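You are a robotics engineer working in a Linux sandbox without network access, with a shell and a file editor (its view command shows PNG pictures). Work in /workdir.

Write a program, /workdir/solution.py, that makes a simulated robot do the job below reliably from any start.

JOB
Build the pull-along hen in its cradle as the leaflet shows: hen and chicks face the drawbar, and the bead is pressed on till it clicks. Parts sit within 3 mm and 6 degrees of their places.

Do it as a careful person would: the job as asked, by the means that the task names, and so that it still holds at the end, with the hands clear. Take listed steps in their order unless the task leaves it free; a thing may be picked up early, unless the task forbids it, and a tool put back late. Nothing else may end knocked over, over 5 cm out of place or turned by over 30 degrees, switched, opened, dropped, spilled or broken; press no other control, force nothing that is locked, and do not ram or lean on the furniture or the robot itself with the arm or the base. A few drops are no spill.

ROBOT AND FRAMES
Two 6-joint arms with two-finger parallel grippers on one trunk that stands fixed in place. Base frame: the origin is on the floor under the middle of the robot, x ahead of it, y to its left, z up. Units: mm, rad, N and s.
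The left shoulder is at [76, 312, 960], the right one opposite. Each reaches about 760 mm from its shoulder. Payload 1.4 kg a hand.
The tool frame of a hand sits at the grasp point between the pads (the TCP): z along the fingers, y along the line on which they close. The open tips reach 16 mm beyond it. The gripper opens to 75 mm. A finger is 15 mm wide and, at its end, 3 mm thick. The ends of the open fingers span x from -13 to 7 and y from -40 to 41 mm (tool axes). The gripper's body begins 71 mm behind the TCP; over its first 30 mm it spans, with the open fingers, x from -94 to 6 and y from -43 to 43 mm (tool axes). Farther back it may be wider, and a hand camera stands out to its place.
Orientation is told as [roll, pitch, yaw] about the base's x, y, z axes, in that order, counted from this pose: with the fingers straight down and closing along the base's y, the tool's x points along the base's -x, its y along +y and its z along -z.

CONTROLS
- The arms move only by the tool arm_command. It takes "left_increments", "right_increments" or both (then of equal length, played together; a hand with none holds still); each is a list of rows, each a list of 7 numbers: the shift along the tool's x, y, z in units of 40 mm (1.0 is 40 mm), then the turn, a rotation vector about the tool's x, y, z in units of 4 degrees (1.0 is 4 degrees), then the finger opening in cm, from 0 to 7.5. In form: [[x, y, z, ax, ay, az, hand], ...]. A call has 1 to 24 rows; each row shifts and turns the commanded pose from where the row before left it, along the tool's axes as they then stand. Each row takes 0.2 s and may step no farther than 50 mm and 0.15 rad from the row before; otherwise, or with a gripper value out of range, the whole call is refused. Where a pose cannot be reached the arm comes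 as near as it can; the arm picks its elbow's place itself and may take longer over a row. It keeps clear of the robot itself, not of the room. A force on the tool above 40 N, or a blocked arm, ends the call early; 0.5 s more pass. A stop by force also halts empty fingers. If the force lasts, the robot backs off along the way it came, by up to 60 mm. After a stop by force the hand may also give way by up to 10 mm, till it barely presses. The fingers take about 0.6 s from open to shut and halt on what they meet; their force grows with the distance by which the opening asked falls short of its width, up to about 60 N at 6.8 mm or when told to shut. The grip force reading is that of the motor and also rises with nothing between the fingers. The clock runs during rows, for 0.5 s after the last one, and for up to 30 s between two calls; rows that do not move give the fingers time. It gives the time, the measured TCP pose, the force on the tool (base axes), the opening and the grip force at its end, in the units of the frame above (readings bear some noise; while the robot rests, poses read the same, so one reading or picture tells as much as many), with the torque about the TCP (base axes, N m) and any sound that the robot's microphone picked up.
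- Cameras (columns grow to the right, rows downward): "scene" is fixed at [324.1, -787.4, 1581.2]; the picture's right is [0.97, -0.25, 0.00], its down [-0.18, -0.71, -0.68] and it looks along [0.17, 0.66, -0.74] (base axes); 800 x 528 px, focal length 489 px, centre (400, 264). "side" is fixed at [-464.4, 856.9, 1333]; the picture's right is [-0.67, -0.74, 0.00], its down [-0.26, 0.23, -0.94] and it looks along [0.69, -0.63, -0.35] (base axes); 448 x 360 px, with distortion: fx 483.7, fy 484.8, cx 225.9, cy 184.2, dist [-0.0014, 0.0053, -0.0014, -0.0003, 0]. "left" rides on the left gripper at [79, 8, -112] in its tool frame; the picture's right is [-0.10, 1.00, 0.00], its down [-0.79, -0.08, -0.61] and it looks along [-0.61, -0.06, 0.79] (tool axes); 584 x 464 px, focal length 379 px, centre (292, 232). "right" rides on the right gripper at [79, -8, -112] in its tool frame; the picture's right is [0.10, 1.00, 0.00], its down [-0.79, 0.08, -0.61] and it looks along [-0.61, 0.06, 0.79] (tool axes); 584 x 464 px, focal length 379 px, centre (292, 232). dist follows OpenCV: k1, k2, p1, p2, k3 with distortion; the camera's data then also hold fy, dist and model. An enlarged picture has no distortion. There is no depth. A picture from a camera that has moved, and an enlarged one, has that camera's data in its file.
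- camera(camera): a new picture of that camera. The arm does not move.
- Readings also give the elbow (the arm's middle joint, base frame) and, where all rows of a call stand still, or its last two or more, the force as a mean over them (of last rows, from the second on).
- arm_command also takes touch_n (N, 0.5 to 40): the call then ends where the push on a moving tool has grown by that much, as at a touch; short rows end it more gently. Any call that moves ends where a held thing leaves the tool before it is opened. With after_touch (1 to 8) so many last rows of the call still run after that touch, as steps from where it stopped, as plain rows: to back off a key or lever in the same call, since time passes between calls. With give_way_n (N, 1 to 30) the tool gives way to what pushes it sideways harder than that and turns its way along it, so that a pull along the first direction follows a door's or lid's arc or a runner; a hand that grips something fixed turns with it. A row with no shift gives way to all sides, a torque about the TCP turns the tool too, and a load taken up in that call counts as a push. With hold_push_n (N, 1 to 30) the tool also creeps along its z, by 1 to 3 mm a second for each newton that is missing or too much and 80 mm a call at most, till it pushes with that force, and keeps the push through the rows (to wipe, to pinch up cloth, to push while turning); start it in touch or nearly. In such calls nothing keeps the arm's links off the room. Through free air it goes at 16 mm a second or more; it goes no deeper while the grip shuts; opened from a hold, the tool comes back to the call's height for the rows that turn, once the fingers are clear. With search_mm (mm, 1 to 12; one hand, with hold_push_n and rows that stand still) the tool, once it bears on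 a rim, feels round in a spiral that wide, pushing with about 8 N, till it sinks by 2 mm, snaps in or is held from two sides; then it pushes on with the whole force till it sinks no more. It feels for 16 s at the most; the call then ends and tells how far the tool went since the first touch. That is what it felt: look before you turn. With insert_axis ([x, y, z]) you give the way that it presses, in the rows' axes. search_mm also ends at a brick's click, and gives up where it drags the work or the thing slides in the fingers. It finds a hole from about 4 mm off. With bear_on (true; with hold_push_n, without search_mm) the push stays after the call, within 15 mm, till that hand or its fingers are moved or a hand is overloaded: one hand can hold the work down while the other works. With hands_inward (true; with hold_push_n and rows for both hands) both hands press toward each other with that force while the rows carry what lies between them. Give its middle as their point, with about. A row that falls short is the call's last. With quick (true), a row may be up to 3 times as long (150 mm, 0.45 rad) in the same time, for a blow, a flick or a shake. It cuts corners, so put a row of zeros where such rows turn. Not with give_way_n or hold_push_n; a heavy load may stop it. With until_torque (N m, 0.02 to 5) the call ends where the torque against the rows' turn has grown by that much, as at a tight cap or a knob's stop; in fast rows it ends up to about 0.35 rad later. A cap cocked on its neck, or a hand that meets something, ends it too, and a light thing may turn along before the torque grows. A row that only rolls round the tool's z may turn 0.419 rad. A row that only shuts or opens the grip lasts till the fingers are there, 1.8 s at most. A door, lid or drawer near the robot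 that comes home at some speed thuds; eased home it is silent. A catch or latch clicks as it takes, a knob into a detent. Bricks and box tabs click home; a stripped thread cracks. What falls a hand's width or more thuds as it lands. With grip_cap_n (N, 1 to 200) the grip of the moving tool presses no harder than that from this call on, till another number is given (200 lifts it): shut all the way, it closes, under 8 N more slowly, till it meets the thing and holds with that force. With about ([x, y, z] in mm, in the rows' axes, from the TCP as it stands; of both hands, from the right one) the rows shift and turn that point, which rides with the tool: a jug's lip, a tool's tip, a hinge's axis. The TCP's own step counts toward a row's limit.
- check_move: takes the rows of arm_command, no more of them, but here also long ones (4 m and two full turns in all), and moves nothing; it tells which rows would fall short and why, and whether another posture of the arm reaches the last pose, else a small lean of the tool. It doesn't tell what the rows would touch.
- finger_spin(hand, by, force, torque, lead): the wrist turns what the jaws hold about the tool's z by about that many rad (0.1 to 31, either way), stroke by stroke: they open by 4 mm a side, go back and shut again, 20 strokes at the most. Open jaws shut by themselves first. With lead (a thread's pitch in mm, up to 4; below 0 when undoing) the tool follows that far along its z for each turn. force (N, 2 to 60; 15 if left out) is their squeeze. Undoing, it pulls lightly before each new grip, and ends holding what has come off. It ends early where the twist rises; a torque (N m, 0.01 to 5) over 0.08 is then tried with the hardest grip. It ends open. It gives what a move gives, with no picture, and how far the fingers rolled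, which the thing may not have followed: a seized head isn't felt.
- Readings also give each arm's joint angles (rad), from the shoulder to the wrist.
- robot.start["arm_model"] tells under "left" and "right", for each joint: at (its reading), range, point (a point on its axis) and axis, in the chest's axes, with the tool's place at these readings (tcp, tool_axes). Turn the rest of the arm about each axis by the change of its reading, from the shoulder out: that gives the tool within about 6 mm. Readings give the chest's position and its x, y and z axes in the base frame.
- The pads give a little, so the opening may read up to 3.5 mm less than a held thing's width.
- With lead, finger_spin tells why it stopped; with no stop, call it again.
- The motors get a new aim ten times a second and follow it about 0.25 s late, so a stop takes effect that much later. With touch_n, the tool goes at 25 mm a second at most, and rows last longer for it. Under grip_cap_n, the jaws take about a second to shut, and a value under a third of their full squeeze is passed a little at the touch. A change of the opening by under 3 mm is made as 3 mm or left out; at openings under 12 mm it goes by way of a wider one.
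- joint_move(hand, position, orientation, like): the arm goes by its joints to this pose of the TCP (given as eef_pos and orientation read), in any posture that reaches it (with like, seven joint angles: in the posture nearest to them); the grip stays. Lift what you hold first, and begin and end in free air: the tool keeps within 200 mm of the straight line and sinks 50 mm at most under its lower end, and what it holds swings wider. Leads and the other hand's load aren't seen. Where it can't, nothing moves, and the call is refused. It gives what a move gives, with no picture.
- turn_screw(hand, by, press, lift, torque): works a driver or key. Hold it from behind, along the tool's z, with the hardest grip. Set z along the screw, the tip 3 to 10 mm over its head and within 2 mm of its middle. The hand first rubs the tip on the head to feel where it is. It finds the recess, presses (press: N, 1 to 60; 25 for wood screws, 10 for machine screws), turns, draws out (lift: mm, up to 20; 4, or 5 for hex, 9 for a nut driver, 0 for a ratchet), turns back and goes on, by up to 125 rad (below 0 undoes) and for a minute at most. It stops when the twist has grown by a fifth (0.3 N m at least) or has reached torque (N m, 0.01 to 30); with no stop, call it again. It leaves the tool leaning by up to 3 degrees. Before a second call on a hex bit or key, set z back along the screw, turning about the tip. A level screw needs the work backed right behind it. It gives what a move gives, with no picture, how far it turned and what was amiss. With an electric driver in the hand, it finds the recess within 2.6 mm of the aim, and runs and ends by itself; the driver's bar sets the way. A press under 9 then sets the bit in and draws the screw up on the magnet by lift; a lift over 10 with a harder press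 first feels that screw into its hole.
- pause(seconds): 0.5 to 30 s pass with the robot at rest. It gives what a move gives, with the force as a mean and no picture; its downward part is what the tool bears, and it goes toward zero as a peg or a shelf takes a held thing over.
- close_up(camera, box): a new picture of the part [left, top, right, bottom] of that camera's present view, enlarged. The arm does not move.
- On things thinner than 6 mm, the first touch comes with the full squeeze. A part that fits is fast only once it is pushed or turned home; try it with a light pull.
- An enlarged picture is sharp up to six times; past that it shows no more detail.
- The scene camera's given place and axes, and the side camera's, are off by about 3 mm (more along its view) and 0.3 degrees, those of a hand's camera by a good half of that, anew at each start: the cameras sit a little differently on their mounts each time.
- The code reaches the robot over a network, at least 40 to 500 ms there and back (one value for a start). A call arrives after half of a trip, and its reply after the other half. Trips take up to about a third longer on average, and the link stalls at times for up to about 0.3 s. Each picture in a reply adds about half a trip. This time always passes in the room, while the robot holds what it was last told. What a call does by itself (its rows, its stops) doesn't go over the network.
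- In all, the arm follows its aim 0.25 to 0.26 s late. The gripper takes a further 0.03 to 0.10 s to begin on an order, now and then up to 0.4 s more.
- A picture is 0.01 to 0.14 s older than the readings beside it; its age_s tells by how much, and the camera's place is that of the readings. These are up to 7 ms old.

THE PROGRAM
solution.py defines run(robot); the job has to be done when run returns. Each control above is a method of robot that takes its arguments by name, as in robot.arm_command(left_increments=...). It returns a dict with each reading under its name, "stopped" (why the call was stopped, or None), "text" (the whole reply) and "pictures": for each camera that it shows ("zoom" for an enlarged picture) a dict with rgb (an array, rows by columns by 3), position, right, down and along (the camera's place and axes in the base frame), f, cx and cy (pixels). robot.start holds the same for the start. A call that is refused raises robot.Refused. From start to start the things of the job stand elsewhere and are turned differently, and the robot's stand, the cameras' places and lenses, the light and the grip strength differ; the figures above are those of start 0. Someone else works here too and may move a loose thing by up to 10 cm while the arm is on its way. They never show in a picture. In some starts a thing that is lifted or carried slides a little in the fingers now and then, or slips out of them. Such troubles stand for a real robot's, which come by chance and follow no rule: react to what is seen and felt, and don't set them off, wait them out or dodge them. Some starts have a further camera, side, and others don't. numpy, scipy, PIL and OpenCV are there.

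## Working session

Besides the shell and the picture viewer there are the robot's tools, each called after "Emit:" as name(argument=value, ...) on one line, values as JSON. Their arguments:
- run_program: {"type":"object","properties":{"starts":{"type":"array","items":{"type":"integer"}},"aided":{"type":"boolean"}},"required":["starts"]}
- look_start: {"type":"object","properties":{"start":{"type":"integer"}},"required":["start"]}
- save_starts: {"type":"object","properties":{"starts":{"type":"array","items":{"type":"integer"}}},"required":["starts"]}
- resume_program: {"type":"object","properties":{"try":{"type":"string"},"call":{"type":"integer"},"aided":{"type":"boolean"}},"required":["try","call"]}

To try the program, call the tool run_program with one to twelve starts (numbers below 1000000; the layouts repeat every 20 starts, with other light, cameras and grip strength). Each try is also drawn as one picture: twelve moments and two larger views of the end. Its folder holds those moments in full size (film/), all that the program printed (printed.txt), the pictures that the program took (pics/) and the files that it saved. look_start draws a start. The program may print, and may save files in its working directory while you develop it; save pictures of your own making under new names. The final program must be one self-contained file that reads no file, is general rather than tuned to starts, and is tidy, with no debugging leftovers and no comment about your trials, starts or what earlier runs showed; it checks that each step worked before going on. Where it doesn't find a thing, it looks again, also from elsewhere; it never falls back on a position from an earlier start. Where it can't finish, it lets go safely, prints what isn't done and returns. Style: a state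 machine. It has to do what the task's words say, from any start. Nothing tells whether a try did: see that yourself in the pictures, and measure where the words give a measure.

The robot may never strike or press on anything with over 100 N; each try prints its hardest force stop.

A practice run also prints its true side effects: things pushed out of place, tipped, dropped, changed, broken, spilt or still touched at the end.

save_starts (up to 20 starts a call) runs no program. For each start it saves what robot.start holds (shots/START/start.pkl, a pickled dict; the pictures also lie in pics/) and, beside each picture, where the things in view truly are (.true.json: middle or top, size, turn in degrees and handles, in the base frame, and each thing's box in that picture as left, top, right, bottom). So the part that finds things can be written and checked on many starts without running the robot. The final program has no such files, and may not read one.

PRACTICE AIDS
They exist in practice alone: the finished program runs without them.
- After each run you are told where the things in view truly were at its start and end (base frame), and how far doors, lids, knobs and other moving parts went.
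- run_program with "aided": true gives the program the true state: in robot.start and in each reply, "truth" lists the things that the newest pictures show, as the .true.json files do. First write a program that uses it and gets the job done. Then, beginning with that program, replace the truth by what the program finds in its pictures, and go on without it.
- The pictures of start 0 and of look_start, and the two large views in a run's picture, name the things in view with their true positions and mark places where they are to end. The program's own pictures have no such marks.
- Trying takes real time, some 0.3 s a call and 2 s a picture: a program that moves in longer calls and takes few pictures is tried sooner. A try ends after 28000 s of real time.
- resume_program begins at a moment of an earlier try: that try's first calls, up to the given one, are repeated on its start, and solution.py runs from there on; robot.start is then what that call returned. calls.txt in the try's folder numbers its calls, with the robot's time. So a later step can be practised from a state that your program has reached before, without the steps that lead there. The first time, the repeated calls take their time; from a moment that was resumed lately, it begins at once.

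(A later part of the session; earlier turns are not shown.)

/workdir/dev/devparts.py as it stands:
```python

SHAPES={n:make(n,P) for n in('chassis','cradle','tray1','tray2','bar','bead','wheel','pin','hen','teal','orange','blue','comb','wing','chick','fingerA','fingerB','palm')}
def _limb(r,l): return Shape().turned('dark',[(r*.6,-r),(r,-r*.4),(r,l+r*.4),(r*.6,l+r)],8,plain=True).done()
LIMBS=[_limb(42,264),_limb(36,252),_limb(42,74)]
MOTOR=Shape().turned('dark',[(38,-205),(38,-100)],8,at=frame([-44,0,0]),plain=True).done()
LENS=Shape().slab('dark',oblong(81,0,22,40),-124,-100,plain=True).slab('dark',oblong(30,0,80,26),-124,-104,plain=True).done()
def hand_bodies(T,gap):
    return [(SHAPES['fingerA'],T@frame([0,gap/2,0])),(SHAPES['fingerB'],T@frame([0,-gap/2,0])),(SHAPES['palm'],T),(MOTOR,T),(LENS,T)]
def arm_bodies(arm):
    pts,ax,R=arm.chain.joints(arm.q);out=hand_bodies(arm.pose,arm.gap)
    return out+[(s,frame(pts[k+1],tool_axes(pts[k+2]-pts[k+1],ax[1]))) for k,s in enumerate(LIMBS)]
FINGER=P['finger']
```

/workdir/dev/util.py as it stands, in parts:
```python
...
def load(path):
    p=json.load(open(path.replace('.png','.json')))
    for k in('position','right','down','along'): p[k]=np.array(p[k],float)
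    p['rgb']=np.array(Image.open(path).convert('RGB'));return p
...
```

View /tmp/a.png

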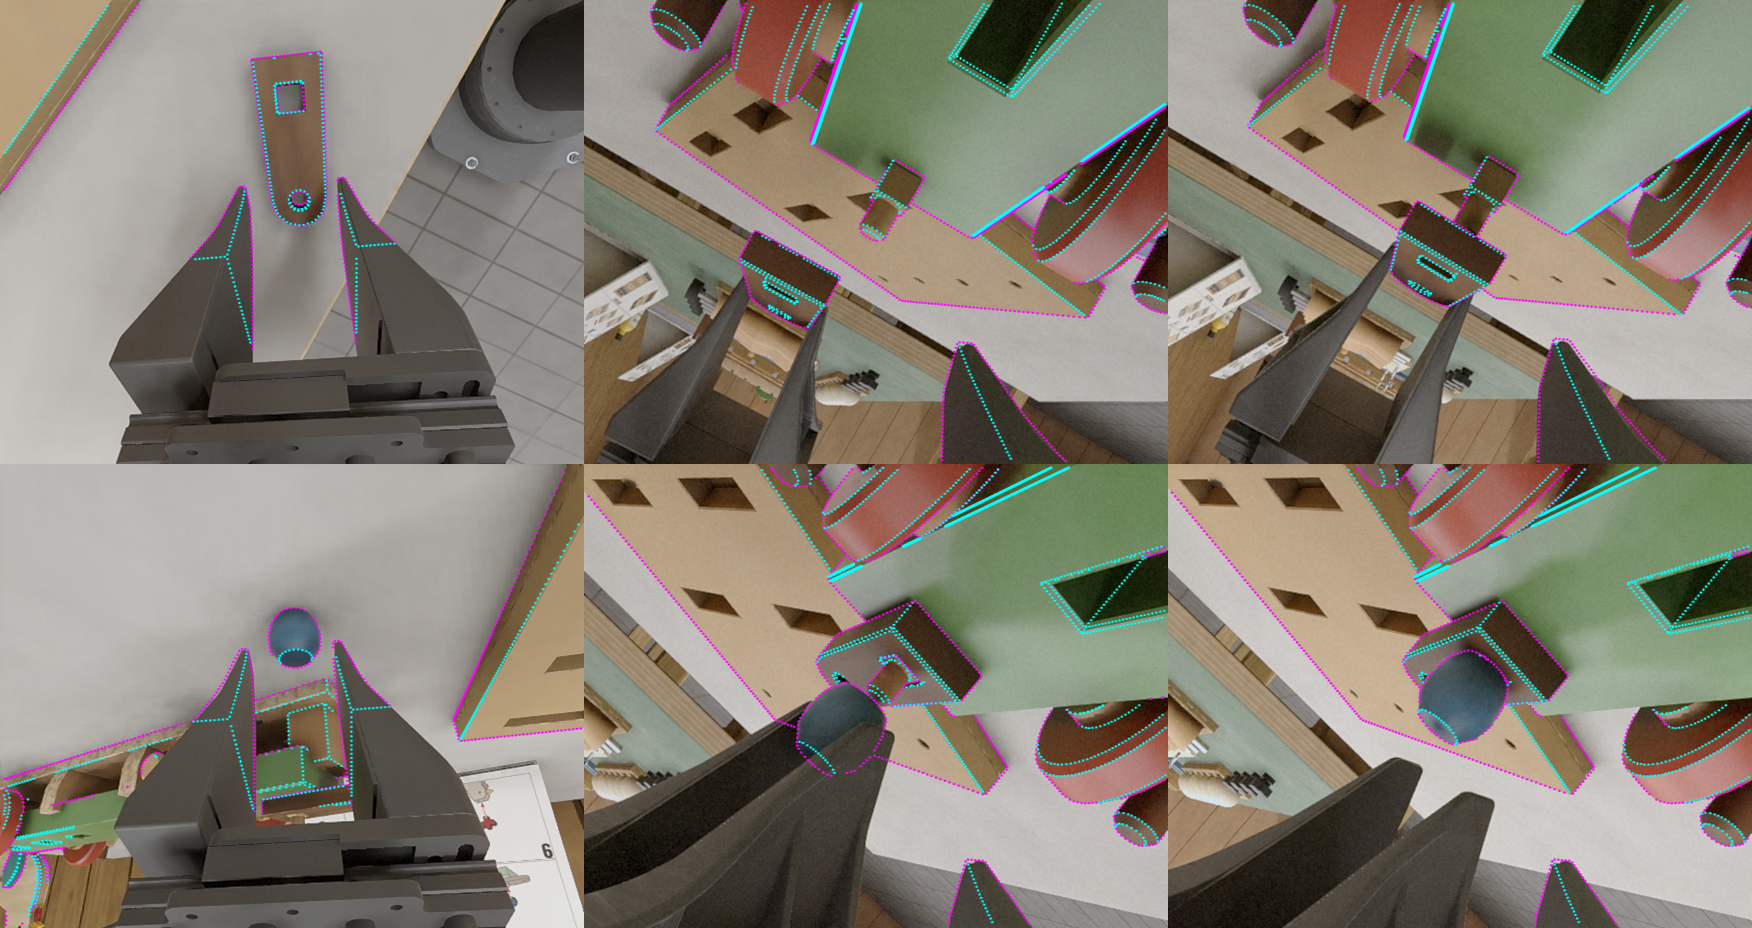

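```bash
cd /workdir && cat src/c_shape.py | sed -n 1,135p | grep -v "^$" | cut -c1-150; cat dev/mk.py build.sh; python3 - <<'E'
import pickle,numpy as np
P=pickle.load(open('/tmp/p.pkl','rb'))
for k in('ch','slot_hen','slot_chick','cradle','tray1','tray2','cbeak','beak','wattle','ten_hen'): print(k,np.round(P[k],1).tolist())
E
```

```text
# ---------------------------------------------------------------- shapes
PAINTS = {
    "green": (84, 120, 60), "red": (150, 38, 28), "walnut": (74, 44, 32),
    "beech": (172, 122, 74), "birch": (160, 132, 88), "board": (150, 112, 64),
    "teal": (32, 98, 84), "orange": (172, 78, 22), "blue": (42, 58, 116),
    "yellow": (170, 138, 24), "bead": (52, 88, 118), "cradle": (140, 92, 54),
    "dark": (36, 34, 34),
}
PAINT_NAMES = list(PAINTS)
def inset(outline, by):
    """An outline with every side moved to its left."""
    along = unit(np.roll(outline, -1, 0) - outline)
    left = np.c_[-along[:, 1], along[:, 0]]
    before = np.roll(left, 1, 0)
    return outline + by * (left + before) / np.maximum(1 + (left * before).sum(1), 0.4)[:, None]
def wound(outline, sense):
    p = np.asarray(outline, float)
    area = np.sum(p[:, 0] * np.roll(p[:, 1], -1) - p[:, 1] * np.roll(p[:, 0], -1))
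    return p if area * sense > 0 else p[::-1]
def oblong(x, y, width, length):
    return np.array([(-1, -1), (1, -1), (1, 1), (-1, 1)]) * [width / 2, length / 2] + [x, y]
def circle(x, y, radius, count=20):
    a = np.arange(count) * 2 * np.pi / count
    return np.c_[x + radius * np.cos(a), y + radius * np.sin(a)]
def thinned(points, cell):
    return points[np.unique(np.round(points / cell), axis=0, return_index=True)[1]]
GRAIN = 2.0
UPRIGHT = frame(R=np.column_stack([Y, Z, X]))
class Shape:
    """Painted faces of a thing, in its own frame. Plain faces only hide things."""
    def __init__(self):
        self.points, self.loops, self.paints, self.plain = [], [], [], []
    def _ring(self, outline, height, at):
        first = len(self.points)
        self.points.extend(place(at, np.c_[outline, np.full(len(outline), height)]))
        return np.arange(first, len(self.points))
    def _face(self, loops, paint, plain):
        self.loops.append(loops)
        self.paints.append(PAINT_NAMES.index(paint))
        self.plain.append(plain)
    def _walls(self, rings, paint, plain):
        paints = [paint] * len(rings) if isinstance(paint, str) else paint
        for a, b, colour in zip(rings, rings[1:], paints):
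            for i in range(len(a)):
                self._face([np.array([a[i - 1], a[i], b[i], b[i - 1]])], colour, plain)
    def slab(self, paint, outline, low, high, bevel=0.0, holes=(), at=np.eye(4), plain=False):
        """An outline drawn out along z; holes are (outline, chamfer) pairs."""
        ends = []
        for edge, cut in [(wound(outline, 1), bevel)] + [(wound(h, -1), c) for h, c in holes]:
            levels = [(edge, low), (edge, high)]
            if cut:
                small = inset(edge, cut)
                levels = [(small, low), (edge, low + cut), (edge, high - cut), (small, high)]
            rings = [self._ring(o, z, at) for o, z in levels]
            self._walls(rings, paint, plain)
            ends.append((rings[0][::-1], rings[-1]))
        for loops in zip(*ends):
            self._face(list(loops), paint, plain)
        return self
    def loft(self, paint, sections, at=np.eye(4), plain=False, tube=False):
        """Outlines at rising heights, joined; a tube's last one joins its first."""
        rings = [self._ring(o, z, at) for o, z in sections]
        self._walls(rings + rings[:1] if tube else rings, paint, plain)
        if not tube:
            ends = (paint, paint) if isinstance(paint, str) else (paint[0], paint[-1])
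            self._face([rings[0][::-1]], ends[0], plain)
            self._face([rings[-1]], ends[1], plain)
        return self
    def turned(self, paint, profile, count=20, **how):
        return self.loft(paint, [(circle(0, 0, r, count), z) for r, z in profile], **how)
    def done(self):
        self.points = np.array(self.points)
        self.paints, self.plain = np.array(self.paints), np.array(self.plain)
        rims = [self.points[loops[0]] for loops in self.loops]
        self.anchors = np.array([p.mean(0) for p in rims])
        self.normals = unit([np.cross(p - c, np.roll(p, -1, 0) - c).sum(0) + 1e-12
                             for p, c in zip(rims, self.anchors)])
        owner = {(a, b): face for face, loops in enumerate(self.loops)
                 for loop in loops for a, b in zip(loop, np.roll(loop, -1))}
        edges = np.array([(a, b, face, owner[b, a]) for (a, b), face in owner.items() if a < b])
        self.edges, self.edge_faces = edges[:, :2], edges[:, 2:]
        self.sharp = (self.normals[edges[:, 2]] * self.normals[edges[:, 3]]).sum(1) < 0.85
        self.middle = (self.points.min(0) + self.points.max(0)) / 2
        self.radius = np.linalg.norm(self.points - self.middle, axis=1).max()
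        return self
    @cached_property
    def specks(self):
        """Points all over the faces, about GRAIN apart, and the number of each one's face."""
        found = []
        for loops, anchor, normal in zip(self.loops, self.anchors, self.normals):
            side = self.points[loops[0][1]] - self.points[loops[0][0]]
            face = frame(anchor, tool_axes(normal, side))
            flat = [place(inv(face), self.points[loop])[:, :2] / GRAIN for loop in loops]
            low = flat[0].min(0)
            mask = np.zeros(np.ceil(flat[0].max(0) - low).astype(int)[::-1] * 4 + 1, np.uint8)
            cv2.fillPoly(mask, [np.round((p - low) * 4).astype(np.int32) for p in flat], 1)
            v, u = np.nonzero(mask[2::4, 2::4])
            found.append(place(face, np.c_[u + 0.5 + low[0], v + 0.5 + low[1], 0 * u] * GRAIN))
        return np.concatenate(found), np.repeat(np.arange(len(found)), [len(points) for points in found])
    @cached_property
    def cloud(self):
        """The same, with points along the edges."""
        along = [np.linspace(a, b, int(np.linalg.norm(b - a) / GRAIN * 1.3) + 2) for a, b in self.points[self.edges]]
        return thinned(np.concatenate(along + [self.specks[0]]), 0.6 * GRAIN)
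    @cached_property
    def sparse(self):
        return thinned(self.cloud, 3 * GRAIN)
"python3 dev/mk.py exp.py : builds a dev solution.py"
import sys,pickle,os,numpy as np
os.chdir('/workdir')
import glob
def text(extra=()):
    mid=sorted(f[9:] for f in glob.glob('/workdir/src/[i-z]_*.py'))
    P=pickle.load(open('/workdir/dev/params.pkl','rb'));R=lambda f:open('/workdir/'+f).read()
    ps='\nP={'+','.join(f'{k!r}:np.array({np.round(v,3).tolist()})' for k,v in P.items())+'}\n'
    m=R('dev/models.py').replace('FING=','FING0=')
    return ''.join(map(R,['src/a_math.py','src/b_kin.py','src/c_shape.py']))+ps+m+''.join(map(R,['dev/devparts.py','src/e_vision.py','src/f_belief.py','src/g_arm.py','src/h_cell.py',*mid,'dev/rec.py','dev/devhooks.py',*extra]))+'\nTRAYS='+repr(pickle.load(open('/workdir/dev/trays.pkl','rb')))+'\n'
if __name__=='__main__':
    t=text(sys.argv[1:]);compile(t,'solution.py','exec');open('solution.py','w').write(t)
#!/bin/bash
cat "$@" > /workdir/solution.py; python3 -c "import ast;ast.parse(open('/workdir/solution.py').read())"
ch [29.0, 174.8, -174.9, 21.9, 1.0]
slot_hen [65.9, 13.3, 42.6, 0.9]
slot_chick [-50.0, -99.0, -148.0, 14.6, 18.5, 0.9]
cradle [31.3, 194.5, -57.2, -48.4, 19.3, 186.8, 161.7, -14.4, 24.0, -62.0, 8.0, 38.0, -10.0]
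tray1 [-105.3, 94.8, -142.0, 48.1, 16.8]
tray2 [-244.4, 26.0, -111.5, 98.4, 21.9]
cbeak [[18.1, 38.2], [24.9, 34.9], [18.0, 32.4], [3.0, 0.0]]
beak [[59.0, 112.5], [72.7, 105.3], [59.8, 99.7], [4.0, 0.0]]
wattle [[59.6, 98.7], [63.3, 97.5], [66.5, 89.6], [61.9, 84.4], [56.2, 88.1], [3.0, 0.0]]
ten_hen [41.5, 16.0, 1.5, 2.0, 6.2]
```

```bash
cd /workdir && ls -la . src dev | head -120 && wc -l src/*.py dev/models.py dev/devparts.py dev/mk.py && cat dev/mk.py dev/b dev/res
```

```text
.:
total 204
drwxr-xr-x  8 agent agent   4096 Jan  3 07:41 .
drwxr-xr-x 22 root  root    4096 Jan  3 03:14 ..
-rwxr-xr-x  1 agent agent    116 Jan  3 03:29 build.sh
drwxr-xr-x  2 agent agent   4096 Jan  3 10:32 dev
-rw-r--r--  1 agent agent    632 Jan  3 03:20 mont.py
-rw-r--r--  1 agent agent   5006 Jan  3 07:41 params.pkl
drwxr-xr-x  2 agent agent   4096 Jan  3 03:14 pics
drwxr-xr-x 41 agent agent   4096 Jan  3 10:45 runs
drwxr-xr-x 22 agent agent   4096 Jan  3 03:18 shots
-rw-r--r--  1 agent agent 149244 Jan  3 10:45 solution.py
drwxr-xr-x  2 agent agent   4096 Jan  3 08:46 src
drwxr-xr-x  3 agent agent   4096 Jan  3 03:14 start0

dev:
total 1720
drwxr-xr-x 2 agent agent   4096 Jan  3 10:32 .
drwxr-xr-x 8 agent agent   4096 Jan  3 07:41 ..
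-rw-r--r-- 1 agent agent    176 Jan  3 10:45 _res.py
-rwxr-xr-x 1 agent agent     65 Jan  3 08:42 b
-rw-r--r-- 1 agent agent   2945 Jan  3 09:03 base.py
-rw-r--r-- 1 agent agent   2595 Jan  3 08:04 bench.py
-rw-r--r-- 1 agent agent   1274 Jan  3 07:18 brief.py
-rw-r--r-- 1 agent agent    787 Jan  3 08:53 calls.py
-rw-r--r-- 1 agent agent    244 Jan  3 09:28 ck.py
-rw-r--r-- 1 agent agent   5300 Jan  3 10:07 devhooks.py
-rw-r--r-- 1 agent agent    917 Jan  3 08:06 devparts.py
-rw-r--r-- 1 agent agent    481 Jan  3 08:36 diag.py
-rw-r--r-- 1 agent agent  15868 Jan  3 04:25 e_vision_old.py
-rw-r--r-- 1 agent agent   2231 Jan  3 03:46 errfit.py
-rw-r--r-- 1 agent agent   3113 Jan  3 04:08 errfit2.py
-rw-r--r-- 1 agent agent   1880 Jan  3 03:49 exp1.py
-rw-r--r-- 1 agent agent   1577 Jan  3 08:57 exp10.py
-rw-r--r-- 1 agent agent   1888 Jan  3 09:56 exp11.py
-rw-r--r-- 1 agent agent   2267 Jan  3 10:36 exp12.py
-rw-r--r-- 1 agent agent   3199 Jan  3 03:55 exp2.py
-rw-r--r-- 1 agent agent   5404 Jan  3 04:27 exp3.py
-rw-r--r-- 1 agent agent   1808 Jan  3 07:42 exp4.py
-rw-r--r-- 1 agent agent   1114 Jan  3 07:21 exp5.py
-rw-r--r-- 1 agent agent    569 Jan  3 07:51 exp6.py
-rw-r--r-- 1 agent agent   1187 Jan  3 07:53 exp7.py
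-rw-r--r-- 1 agent agent   1761 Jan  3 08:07 exp8.py
-rw-r--r-- 1 agent agent   1289 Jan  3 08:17 exp9.py
-rw-r--r-- 1 agent agent   2416 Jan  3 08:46 fake.py
-rw-r--r-- 1 agent agent   1249 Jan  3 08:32 findtest.py
-rw-r--r-- 1 agent agent   1697 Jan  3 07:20 fric.py
-rw-r--r-- 1 agent agent   1834 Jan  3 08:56 fric2.py
-rw-r--r-- 1 agent agent   2396 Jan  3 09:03 fric3.py
-rw-r--r-- 1 agent agent   2640 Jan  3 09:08 fric4.py
-rw-r--r-- 1 agent agent     56 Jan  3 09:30 full.py
-rw-r--r-- 1 agent agent 157984 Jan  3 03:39 hand007.pkl
-rw-r--r-- 1 agent agent 602878 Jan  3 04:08 hand009_2.pkl
-rw-r--r-- 1 agent agent 602818 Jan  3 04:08 hand009_7.pkl
-rw-r--r-- 1 agent agent   1860 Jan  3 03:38 handfit.py
-rw-r--r-- 1 agent agent    485 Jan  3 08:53 jl.py
-rw-r--r-- 1 agent agent   5700 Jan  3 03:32 k.py
-rw-r--r-- 1 agent agent    738 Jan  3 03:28 kin0.py
-rwxr-xr-x 1 agent agent    219 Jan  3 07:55 l
-rw-r--r-- 1 agent agent    675 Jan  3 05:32 lib.py
-rw-r--r-- 1 agent agent    863 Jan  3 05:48 mk.py
-rw-r--r-- 1 agent agent    922 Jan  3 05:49 mktrays.py
-rw-r--r-- 1 agent agent   3998 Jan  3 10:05 models.py
-rw-r--r-- 1 agent agent   1088 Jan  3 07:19 moves.py
-rw-r--r-- 1 agent agent   4324 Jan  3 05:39 opt.py
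-rw-r--r-- 1 agent agent    919 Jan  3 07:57 paints.py
-rw-r--r-- 1 agent agent   4998 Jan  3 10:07 params.pkl
-rw-r--r-- 1 agent agent   2181 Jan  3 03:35 params0.py
-rw-r--r-- 1 agent agent   4620 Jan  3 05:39 params_v1.pkl
-rw-r--r-- 1 agent agent   5074 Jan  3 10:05 params_v2.pkl
-rw-r--r-- 1 agent agent   2190 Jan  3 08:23 plantest.py
-rw-r--r-- 1 agent agent   2423 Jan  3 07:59 play.py
-rw-r--r-- 1 agent agent    686 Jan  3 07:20 plot.py
-rw-r--r-- 1 agent agent    953 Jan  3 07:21 rec.py
-rw-r--r-- 1 agent agent   1744 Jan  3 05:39 refit.py
-rw-r--r-- 1 agent agent   1075 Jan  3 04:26 replay_cal.py
-rwxr-xr-x 1 agent agent    283 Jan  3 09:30 res
-rw-r--r-- 1 agent agent  10963 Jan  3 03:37 scenefit.pkl
-rw-r--r-- 1 agent agent   2477 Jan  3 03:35 shapefit.py
-rw-r--r-- 1 agent agent   6336 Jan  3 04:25 shapeopt.py
-rw-r--r-- 1 agent agent    546 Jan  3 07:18 show.py
-rw-r--r-- 1 agent agent   1136 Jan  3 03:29 simple.py
-rw-r--r-- 1 agent agent   1925 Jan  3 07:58 stiff.py
-rw-r--r-- 1 agent agent    505 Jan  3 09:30 sub.py
-rw-r--r-- 1 agent agent   1296 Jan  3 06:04 t1.py
-rw-r--r-- 1 agent agent    591 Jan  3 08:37 t10.py
-rw-r--r-- 1 agent agent    421 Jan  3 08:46 t11.py
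-rw-r--r-- 1 agent agent    425 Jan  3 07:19 t2.py
-rw-r--r-- 1 agent agent    968 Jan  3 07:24 t3.py
-rw-r--r-- 1 agent agent    664 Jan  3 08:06 t4.py
-rw-r--r-- 1 agent agent   1069 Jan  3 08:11 t5.py
-rw-r--r-- 1 agent agent    301 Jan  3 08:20 t6.py
-rw-r--r-- 1 agent agent   1074 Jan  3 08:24 t7.py
-rw-r--r-- 1 agent agent    976 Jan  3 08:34 t8.py
-rw-r--r-- 1 agent agent    878 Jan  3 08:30 t9.py
-rw-r--r-- 1 agent agent  10776 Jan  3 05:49 trays.pkl
-rw-r--r-- 1 agent agent   3116 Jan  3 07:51 util.py
-rw-r--r-- 1 agent agent   1796 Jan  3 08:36 why.py
-rw-r--r-- 1 agent agent   1603 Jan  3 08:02 worst.py
-rw-r--r-- 1 agent agent   1601 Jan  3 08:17 xlib.py

src:
total 156
drwxr-xr-x 2 agent agent  4096 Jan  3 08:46 .
drwxr-xr-x 8 agent agent  4096 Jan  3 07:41 ..
-rw-r--r-- 1 agent agent  2530 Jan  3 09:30 a_math.py
-rw-r--r-- 1 agent agent  3575 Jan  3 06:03 b_kin.py
-rw-r--r-- 1 agent agent  5997 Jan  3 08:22 c_shape.py
-rw-r--r-- 1 agent agent 18341 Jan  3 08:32 e_vision.py
-rw-r--r-- 1 agent agent  2416 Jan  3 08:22 f_belief.py
-rw-r--r-- 1 agent agent  8999 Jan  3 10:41 g_arm.py
-rw-r--r-- 1 agent agent  8823 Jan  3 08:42 h_cell.py
-rw-r--r-- 1 agent agent  7125 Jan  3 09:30 i_find.py
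-rw-r--r-- 1 agent agent 12718 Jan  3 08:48 i_plan.py
-rw-r--r-- 1 agent agent 16567 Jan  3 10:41 j_route.py
-rw-r--r-- 1 agent agent 11084 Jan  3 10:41 k_travel.py
-rw-r--r-- 1 agent agent  3035 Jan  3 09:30 l_search.py
-rw-r--r-- 1 agent agent 21602 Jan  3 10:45 m_job.py
   105 src/a_math.py
    70 src/b_kin.py
   135 src/c_shape.py
   350 src/e_vision.py
    64 src/f_belief.py
   187 src/g_arm.py
   200 src/h_cell.py
   134 src/i_find.py
   273 src/i_plan.py
   328 src/j_route.py
   230 src/k_travel.py
    72 src/l_search.py
   492 src/m_job.py
    64 dev/models.py
    12 dev/devparts.py
    12 dev/mk.py
  2728 total
"python3 dev/mk.py exp.py : builds a dev solution.py"
import sys,pickle,os,numpy as np
os.chdir('/workdir')
import glob
def text(extra=()):
    mid=sorted(f[9:] for f in glob.glob('/workdir/src/[i-z]_*.py'))
    P=pickle.load(open('/workdir/dev/params.pkl','rb'));R=lambda f:open('/workdir/'+f).read()
    ps='\nP={'+','.join(f'{k!r}:np.array({np.round(v,3).tolist()})' for k,v in P.items())+'}\n'
    m=R('dev/models.py').replace('FING=','FING0=')
    return ''.join(map(R,['src/a_math.py','src/b_kin.py','src/c_shape.py']))+ps+m+''.join(map(R,['dev/devparts.py','src/e_vision.py','src/f_belief.py','src/g_arm.py','src/h_cell.py',*mid,'dev/rec.py','dev/devhooks.py',*extra]))+'\nTRAYS='+repr(pickle.load(open('/workdir/dev/trays.pkl','rb')))+'\n'
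if __name__=='__main__':
    t=text(sys.argv[1:]);compile(t,'solution.py','exec');open('solution.py','w').write(t)
#!/bin/sh
cd /workdir && python3 dev/mk.py dev/base.py dev/$1.py
#!/bin/sh
# dev/res RUN CALL [extra python] : builds a solution.py that resumes from a checkpoint
cd /workdir; cat > dev/_res.py <<EOF
DEV['stop']=1
def body(robot):
    job=restore(robot,'$1',$2);job.setbacks.clear()
    $3
    job.run(State.CHOOSE)
run=devrun(body)
EOF
dev/b _res
```

```bash
cd /workdir && cat dev/models.py dev/devparts.py && python3 -c "
import pickle
a=pickle.load(open('dev/params.pkl','rb'));b=pickle.load(open('/tmp/p.pkl','rb'))
import numpy as np
for k in b:
    same = str(a.get(k))==str(b[k])
    print(k, 'same' if same else 'DIFF', np.round(np.array(b[k],float),1).tolist() if not isinstance(b[k],dict) else b[k])
"
```

```text
def tenoned(o,width,depth,cy,cz):
    o=np.array(o,float);o[0,1]=o[-1,1]=0;w=width/2
    return np.vstack([o,[(-w,0),(-w,-depth+cz),(-w+cy,-depth),(w-cy,-depth),(w,-depth+cz),(w,0)]])
def along_x(y,z): return frame([0,y,z])@UPRIGHT
def make(name,P):
    s=Shape()
    if name=='fingerA': return finger(P['finger'],1)
    if name=='fingerB': return finger(P['finger'],-1)
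    if name=='palm': return Shape().slab('dark',oblong(-44,0,100,100),-101,-59,plain=True).done()
    if name=='chassis':
        hw,f,r,t,b=P['ch'];y,w,l,c=P['slot_hen'];sc=P['slot_chick']
        s.slab('green',[(-hw,r),(hw,r),(hw,f),(-hw,f)],-t,0,b,[(oblong(0,y,w,l),c)]+[(oblong(0,yy,sc[3],sc[4]),sc[5]) for yy in sc[:3]])
        yf,yr,z,ra,tip,c,hx,hr=P['axle']
        for yy in(yf,yr):
            s.turned('beech',[(ra,hw),(ra,tip-c),(ra-c,tip)],at=along_x(yy,z))
            s.turned('beech',[(ra-c,-tip),(ra,-tip+c),(ra,-hw)],at=along_x(yy,z))
        y,w,h,r,top,c=P['post']
        s.slab('beech',oblong(0,y,w,w),0,h).turned('beech',[(r,h),(r,top-c),(r-c,top)],16,at=frame([0,y,0]))
    if name=='cradle':
        hw,hl,z0,z1,bw,b1,b0,bt,y1,y2,th,xo,tt=P['cradle']
        s.slab('cradle',oblong(0,0,2*hw,2*hl),z0,z1)
        for sg in(1,-1): s.slab('cradle',oblong(0,sg*(b1+b0)/2,2*bw,b1-b0),z1,bt)
        for y in(y1,y2):
            s.slab('cradle',oblong(0,y,2*xo,2*th),z1,tt,plain=True)
    if name=='wheel':
        R,w,b,rh,wh,bh,rb,cb=P['wheel']
        s.turned(['beech']*2+['red']*5+['beech']*7,[(rh-bh,-wh),(rh,-wh+bh),(rh,-w),(R-b,-w),(R,-w+b),(R,w-b),(R-b,w),(rh,w),(rh,wh-bh),(rh-bh,wh),(rb+cb,wh),(rb,wh-cb),(rb,-wh+cb),(rb+cb,-wh)] ,32,at=UPRIGHT,tube=True)
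    if name=='pin':
        R,h0,h1,b,r,c,b0=P['pin']
        s.turned('walnut',[(r-c,0),(r,c),(r,h0),(R-b0,h0),(R,h0+b0),(R,h1-b),(R-b,h1)])
    if name=='bar':
        o=P['bar'];t,b,q,c,y,r,c2=P['barh']
        o=np.vstack([o,o[:-1][::-1]*[-1,1]])
        s.slab('walnut',o,0,t,b,[(oblong(0,0,q,q),c),(circle(0,y,r,16),c2)])
    if name=='bead': s.turned('bead',P['bead'],24)
    if name in('teal','orange','blue','comb'):
        s.slab('red' if name=='comb' else name,tenoned(P[name],*P['ten_comb' if name=='comb' else 'ten_feather']),-P['flat'][0],P['flat'][0],P['flat'][1],at=UPRIGHT)
    if name=='chick':
        t,b,ey,ez,er=P['chickx']
        o=np.array(P['chick']);o[0,1]=o[-1,1]=0
        s.slab('yellow',tenoned(o,*P['ten_chick']),-t,t,b,at=UPRIGHT)
        s.slab('dark',circle(ey,ez,er,10),-t-.1,t+.1,at=UPRIGHT)
        s.slab('orange',P['cbeak'][:3],-P['cbeak'][3,0],P['cbeak'][3,0],at=UPRIGHT)
    if name=='wing':
        t,b,y,r,c=P['wingx']
        s.slab('walnut',P['wing'],-t,t,b,[(circle(y,0,r,16),c),(circle(-y,0,r,16),c)],at=UPRIGHT)
    if name=='hen':
        t,ti,b,y1,y2,z,r,tip,c,ey,ez,er=P['henx'];o=np.array(P['hen']);o[0,1]=o[-1,1]=0;o[10,1]=o[9,1];o[15,1]=o[14,1]
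        s.slab('birch',o,ti,t,b,at=UPRIGHT).slab('birch',o,-t,-ti,b,at=UPRIGHT)
        k=P['sock']
        def notch(y,z,w,c=1): return [(y+w+c,z),(y+w,z-c),(y+w,z-15),(y-w,z-15),(y-w,z-c),(y-w-c,z)]
        core=np.vstack([o[:10],notch(k[0],o[9,1],k[5]/2),o[10:15]]+[notch(y,o[14,1],k[4]/2) for y in k[1:4]]+[o[15:]])
        s.slab('beech',core,-ti,ti,at=UPRIGHT)
        k=P['ten_hen'];s.slab('beech',tenoned([(0,0)],*k[:4])[1:],-k[4],k[4],at=UPRIGHT,plain=True)
        for y in(y1,y2):
            s.turned('beech',[(r,t),(r,tip-c),(r-c,tip)],16,at=along_x(y,z)).turned('beech',[(r-c,-tip),(r,-tip+c),(r,-t)],16,at=along_x(y,z))
        s.slab('dark',circle(ey,ez,er,12),-t-.1,t+.1,at=UPRIGHT)
        for n,pt in(('beak','yellow'),('wattle','red')): s.slab(pt,P[n][:-1],-P[n][-1,0],P[n][-1,0],at=UPRIGHT)
    if name in('tray1','tray2'):
        x0,x1,y0,y1,h=P[name];s.slab('board',[(x0,y0),(x1,y0),(x1,y1),(x0,y1)],0,h)
    return s.done()
def finger(F,sg):
    S=[(wound([(x0,sg*y0),(x1,sg*y0),(x1,sg*y1),(x0,sg*y1)],1),z) for z,x0,x1,y0,y1 in F[::-1]]
    return Shape().loft('dark',S[:5],plain=True).loft('dark',S[4:]).done()

SHAPES={n:make(n,P) for n in('chassis','cradle','tray1','tray2','bar','bead','wheel','pin','hen','teal','orange','blue','comb','wing','chick','fingerA','fingerB','palm')}
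def _limb(r,l): return Shape().turned('dark',[(r*.6,-r),(r,-r*.4),(r,l+r*.4),(r*.6,l+r)],8,plain=True).done()
LIMBS=[_limb(42,264),_limb(36,252),_limb(42,74)]
MOTOR=Shape().turned('dark',[(38,-205),(38,-100)],8,at=frame([-44,0,0]),plain=True).done()
LENS=Shape().slab('dark',oblong(81,0,22,40),-124,-100,plain=True).slab('dark',oblong(30,0,80,26),-124,-104,plain=True).done()
def hand_bodies(T,gap):
    return [(SHAPES['fingerA'],T@frame([0,gap/2,0])),(SHAPES['fingerB'],T@frame([0,-gap/2,0])),(SHAPES['palm'],T),(MOTOR,T),(LENS,T)]
def arm_bodies(arm):
    pts,ax,R=arm.chain.joints(arm.q);out=hand_bodies(arm.pose,arm.gap)
    return out+[(s,frame(pts[k+1],tool_axes(pts[k+2]-pts[k+1],ax[1]))) for k,s in enumerate(LIMBS)]
FINGER=P['finger']
ch same [29.0, 174.8, -174.9, 21.9, 1.0]
slot_hen same [65.9, 13.3, 42.6, 0.9]
slot_chick same [-50.0, -99.0, -148.0, 14.6, 18.5, 0.9]
axle DIFF [108.1, -107.6, -10.8, 8.1, 73.1, 1.8, 61.2, 3.3]
post DIFF [155.0, 10.1, 9.7, 4.0, 20.0, 1.0]
cradle same [31.3, 194.5, -57.2, -48.4, 19.3, 186.8, 161.7, -14.4, 24.0, -62.0, 8.0, 38.0, -10.0]
wheel DIFF [27.9, 7.0, 2.0, 14.0, 12.0, 0.0, 8.6, 1.2]
pin DIFF [6.4, 20.3, 34.3, 2.0, 2.9, 0.6, 0.0]
bar DIFF [[13.9, -15.6], [12.0, 41.9], [10.3, 48.1], [5.9, 52.5], [0.0, 54.1]]
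barh DIFF [9.9, 0.6, 11.0, 0.2, 42.2, 4.1, 0.6]
bead DIFF [[8.0, 0.1], [10.2, 4.0], [11.2, 9.6], [10.7, 15.7], [7.0, 20.9]]
teal DIFF [[7.5, 1.5], [6.7, 15.2], [8.3, 31.3], [8.1, 41.5], [4.2, 51.6], [-2.9, 60.5], [-6.7, 60.0], [-11.2, 49.6], [-12.7, 39.4], [-10.7, 28.1], [-8.0, 17.1], [-7.3, 9.1], [-8.0, 1.5]]
orange DIFF [[7.8, 1.5], [5.2, 16.8], [3.4, 32.0], [-0.6, 43.0], [-8.3, 51.5], [-19.4, 56.7], [-22.6, 54.4], [-22.2, 44.3], [-19.7, 34.3], [-13.8, 23.7], [-9.9, 16.1], [-8.0, 9.5], [-7.8, 1.5]]
blue DIFF [[7.3, 1.5], [3.7, 12.6], [-0.2, 23.4], [-3.9, 30.6], [-10.8, 38.1], [-21.1, 41.5], [-32.3, 39.5], [-33.7, 36.0], [-29.5, 28.7], [-24.4, 22.5], [-13.8, 14.6], [-9.5, 8.1], [-8.6, 1.5]]
comb DIFF [[13.6, 1.0], [19.2, 9.5], [17.3, 15.4], [12.3, 16.4], [7.2, 12.5], [5.3, 20.4], [0.3, 23.4], [-4.6, 20.4], [-6.7, 12.6], [-11.6, 16.5], [-16.6, 15.4], [-18.6, 9.4], [-13.4, 1.0]]
chick DIFF [[9.7, 1.0], [17.2, 6.2], [18.5, 16.3], [15.7, 24.2], [18.0, 33.8], [18.6, 37.7], [14.4, 44.4], [6.7, 46.5], [-0.3, 43.0], [-3.3, 35.6], [-2.3, 26.7], [-11.3, 23.8], [-21.3, 27.0], [-19.2, 16.5], [-17.5, 8.5], [-12.2, 1.0]]
chickx DIFF [7.0, 1.0, 10.6, 37.2, 1.6]
wing DIFF [[25.9, -9.1], [27.0, 4.6], [20.5, 15.5], [6.5, 18.9], [-12.7, 13.3], [-30.4, 13.2], [-21.9, -8.9], [-9.9, -17.9], [15.9, -18.0]]
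wingx DIFF [4.9, 1.0, 12.9, 4.2, 1.0]
hen DIFF [[27.3, 1.0], [26.2, 10.3], [40.1, 18.5], [51.9, 33.4], [57.8, 52.5], [57.8, 71.7], [55.8, 88.5], [59.8, 98.9], [58.9, 113.3], [52.9, 122.2], [26.8, 122.0], [21.9, 110.2], [18.8, 95.2], [11.8, 83.2], [1.7, 78.2], [-59.1, 78.0], [-58.3, 52.8], [-52.3, 33.3], [-40.3, 18.1], [-26.3, 10.3], [-28.2, 1.0]]
henx DIFF [10.4, 5.3, 0.8, 17.8, -8.2, 46.2, 3.5, 25.0, 1.2, 45.2, 104.9, 2.9]
sock DIFF [39.8, -9.2, -27.1, -45.1, 10.7, 12.7]
beak same [[59.0, 112.5], [72.7, 105.3], [59.8, 99.7], [4.0, 0.0]]
wattle same [[59.6, 98.7], [63.3, 97.5], [66.5, 89.6], [61.9, 84.4], [56.2, 88.1], [3.0, 0.0]]
tray1 same [-105.3, 94.8, -142.0, 48.1, 16.8]
tray2 same [-244.4, 26.0, -111.5, 98.4, 21.9]
lay2 same [[0.8, -6.3], [-74.1, 77.5], [-74.1, 9.5], [-74.2, -57.4], [-149.1, 69.2], [-149.1, 3.4], [-149.1, -72.5], [-219.1, 64.6], [-219.1, -3.3], [-219.1, -71.3]]
layw same [-0.5, 1.5, 0.0]
finger same [[16.0, -3.9, 6.7, 0.0, 2.8], [11.0, -8.6, 6.7, 0.0, 3.6], [6.0, -13.1, 6.7, 0.0, 4.6], [-5.0, -23.2, 6.7, 0.5, 6.3], [-15.0, -32.1, 6.7, 1.1, 9.1], [-25.0, -41.0, 6.7, 1.8, 13.5], [-35.0, -51.6, 6.7, 2.4, 17.6], [-45.0, -68.0, 6.7, 2.9, 21.8], [-50.0, -86.7, 6.7, 3.3, 23.8], [-58.0, -94.0, 6.7, 3.7, 27.0]]
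ten_feather DIFF [9.8, 14.3, 1.5, 1.9]
ten_comb DIFF [11.9, 11.1, 1.4, 1.8]
ten_chick DIFF [18.0, 15.4, 1.6, 1.5]
ten_hen same [41.5, 16.0, 1.5, 2.0, 6.2]
cbeak same [[18.1, 38.2], [24.9, 34.9], [18.0, 32.4], [3.0, 0.0]]
flat DIFF [4.9, 0.6]
```

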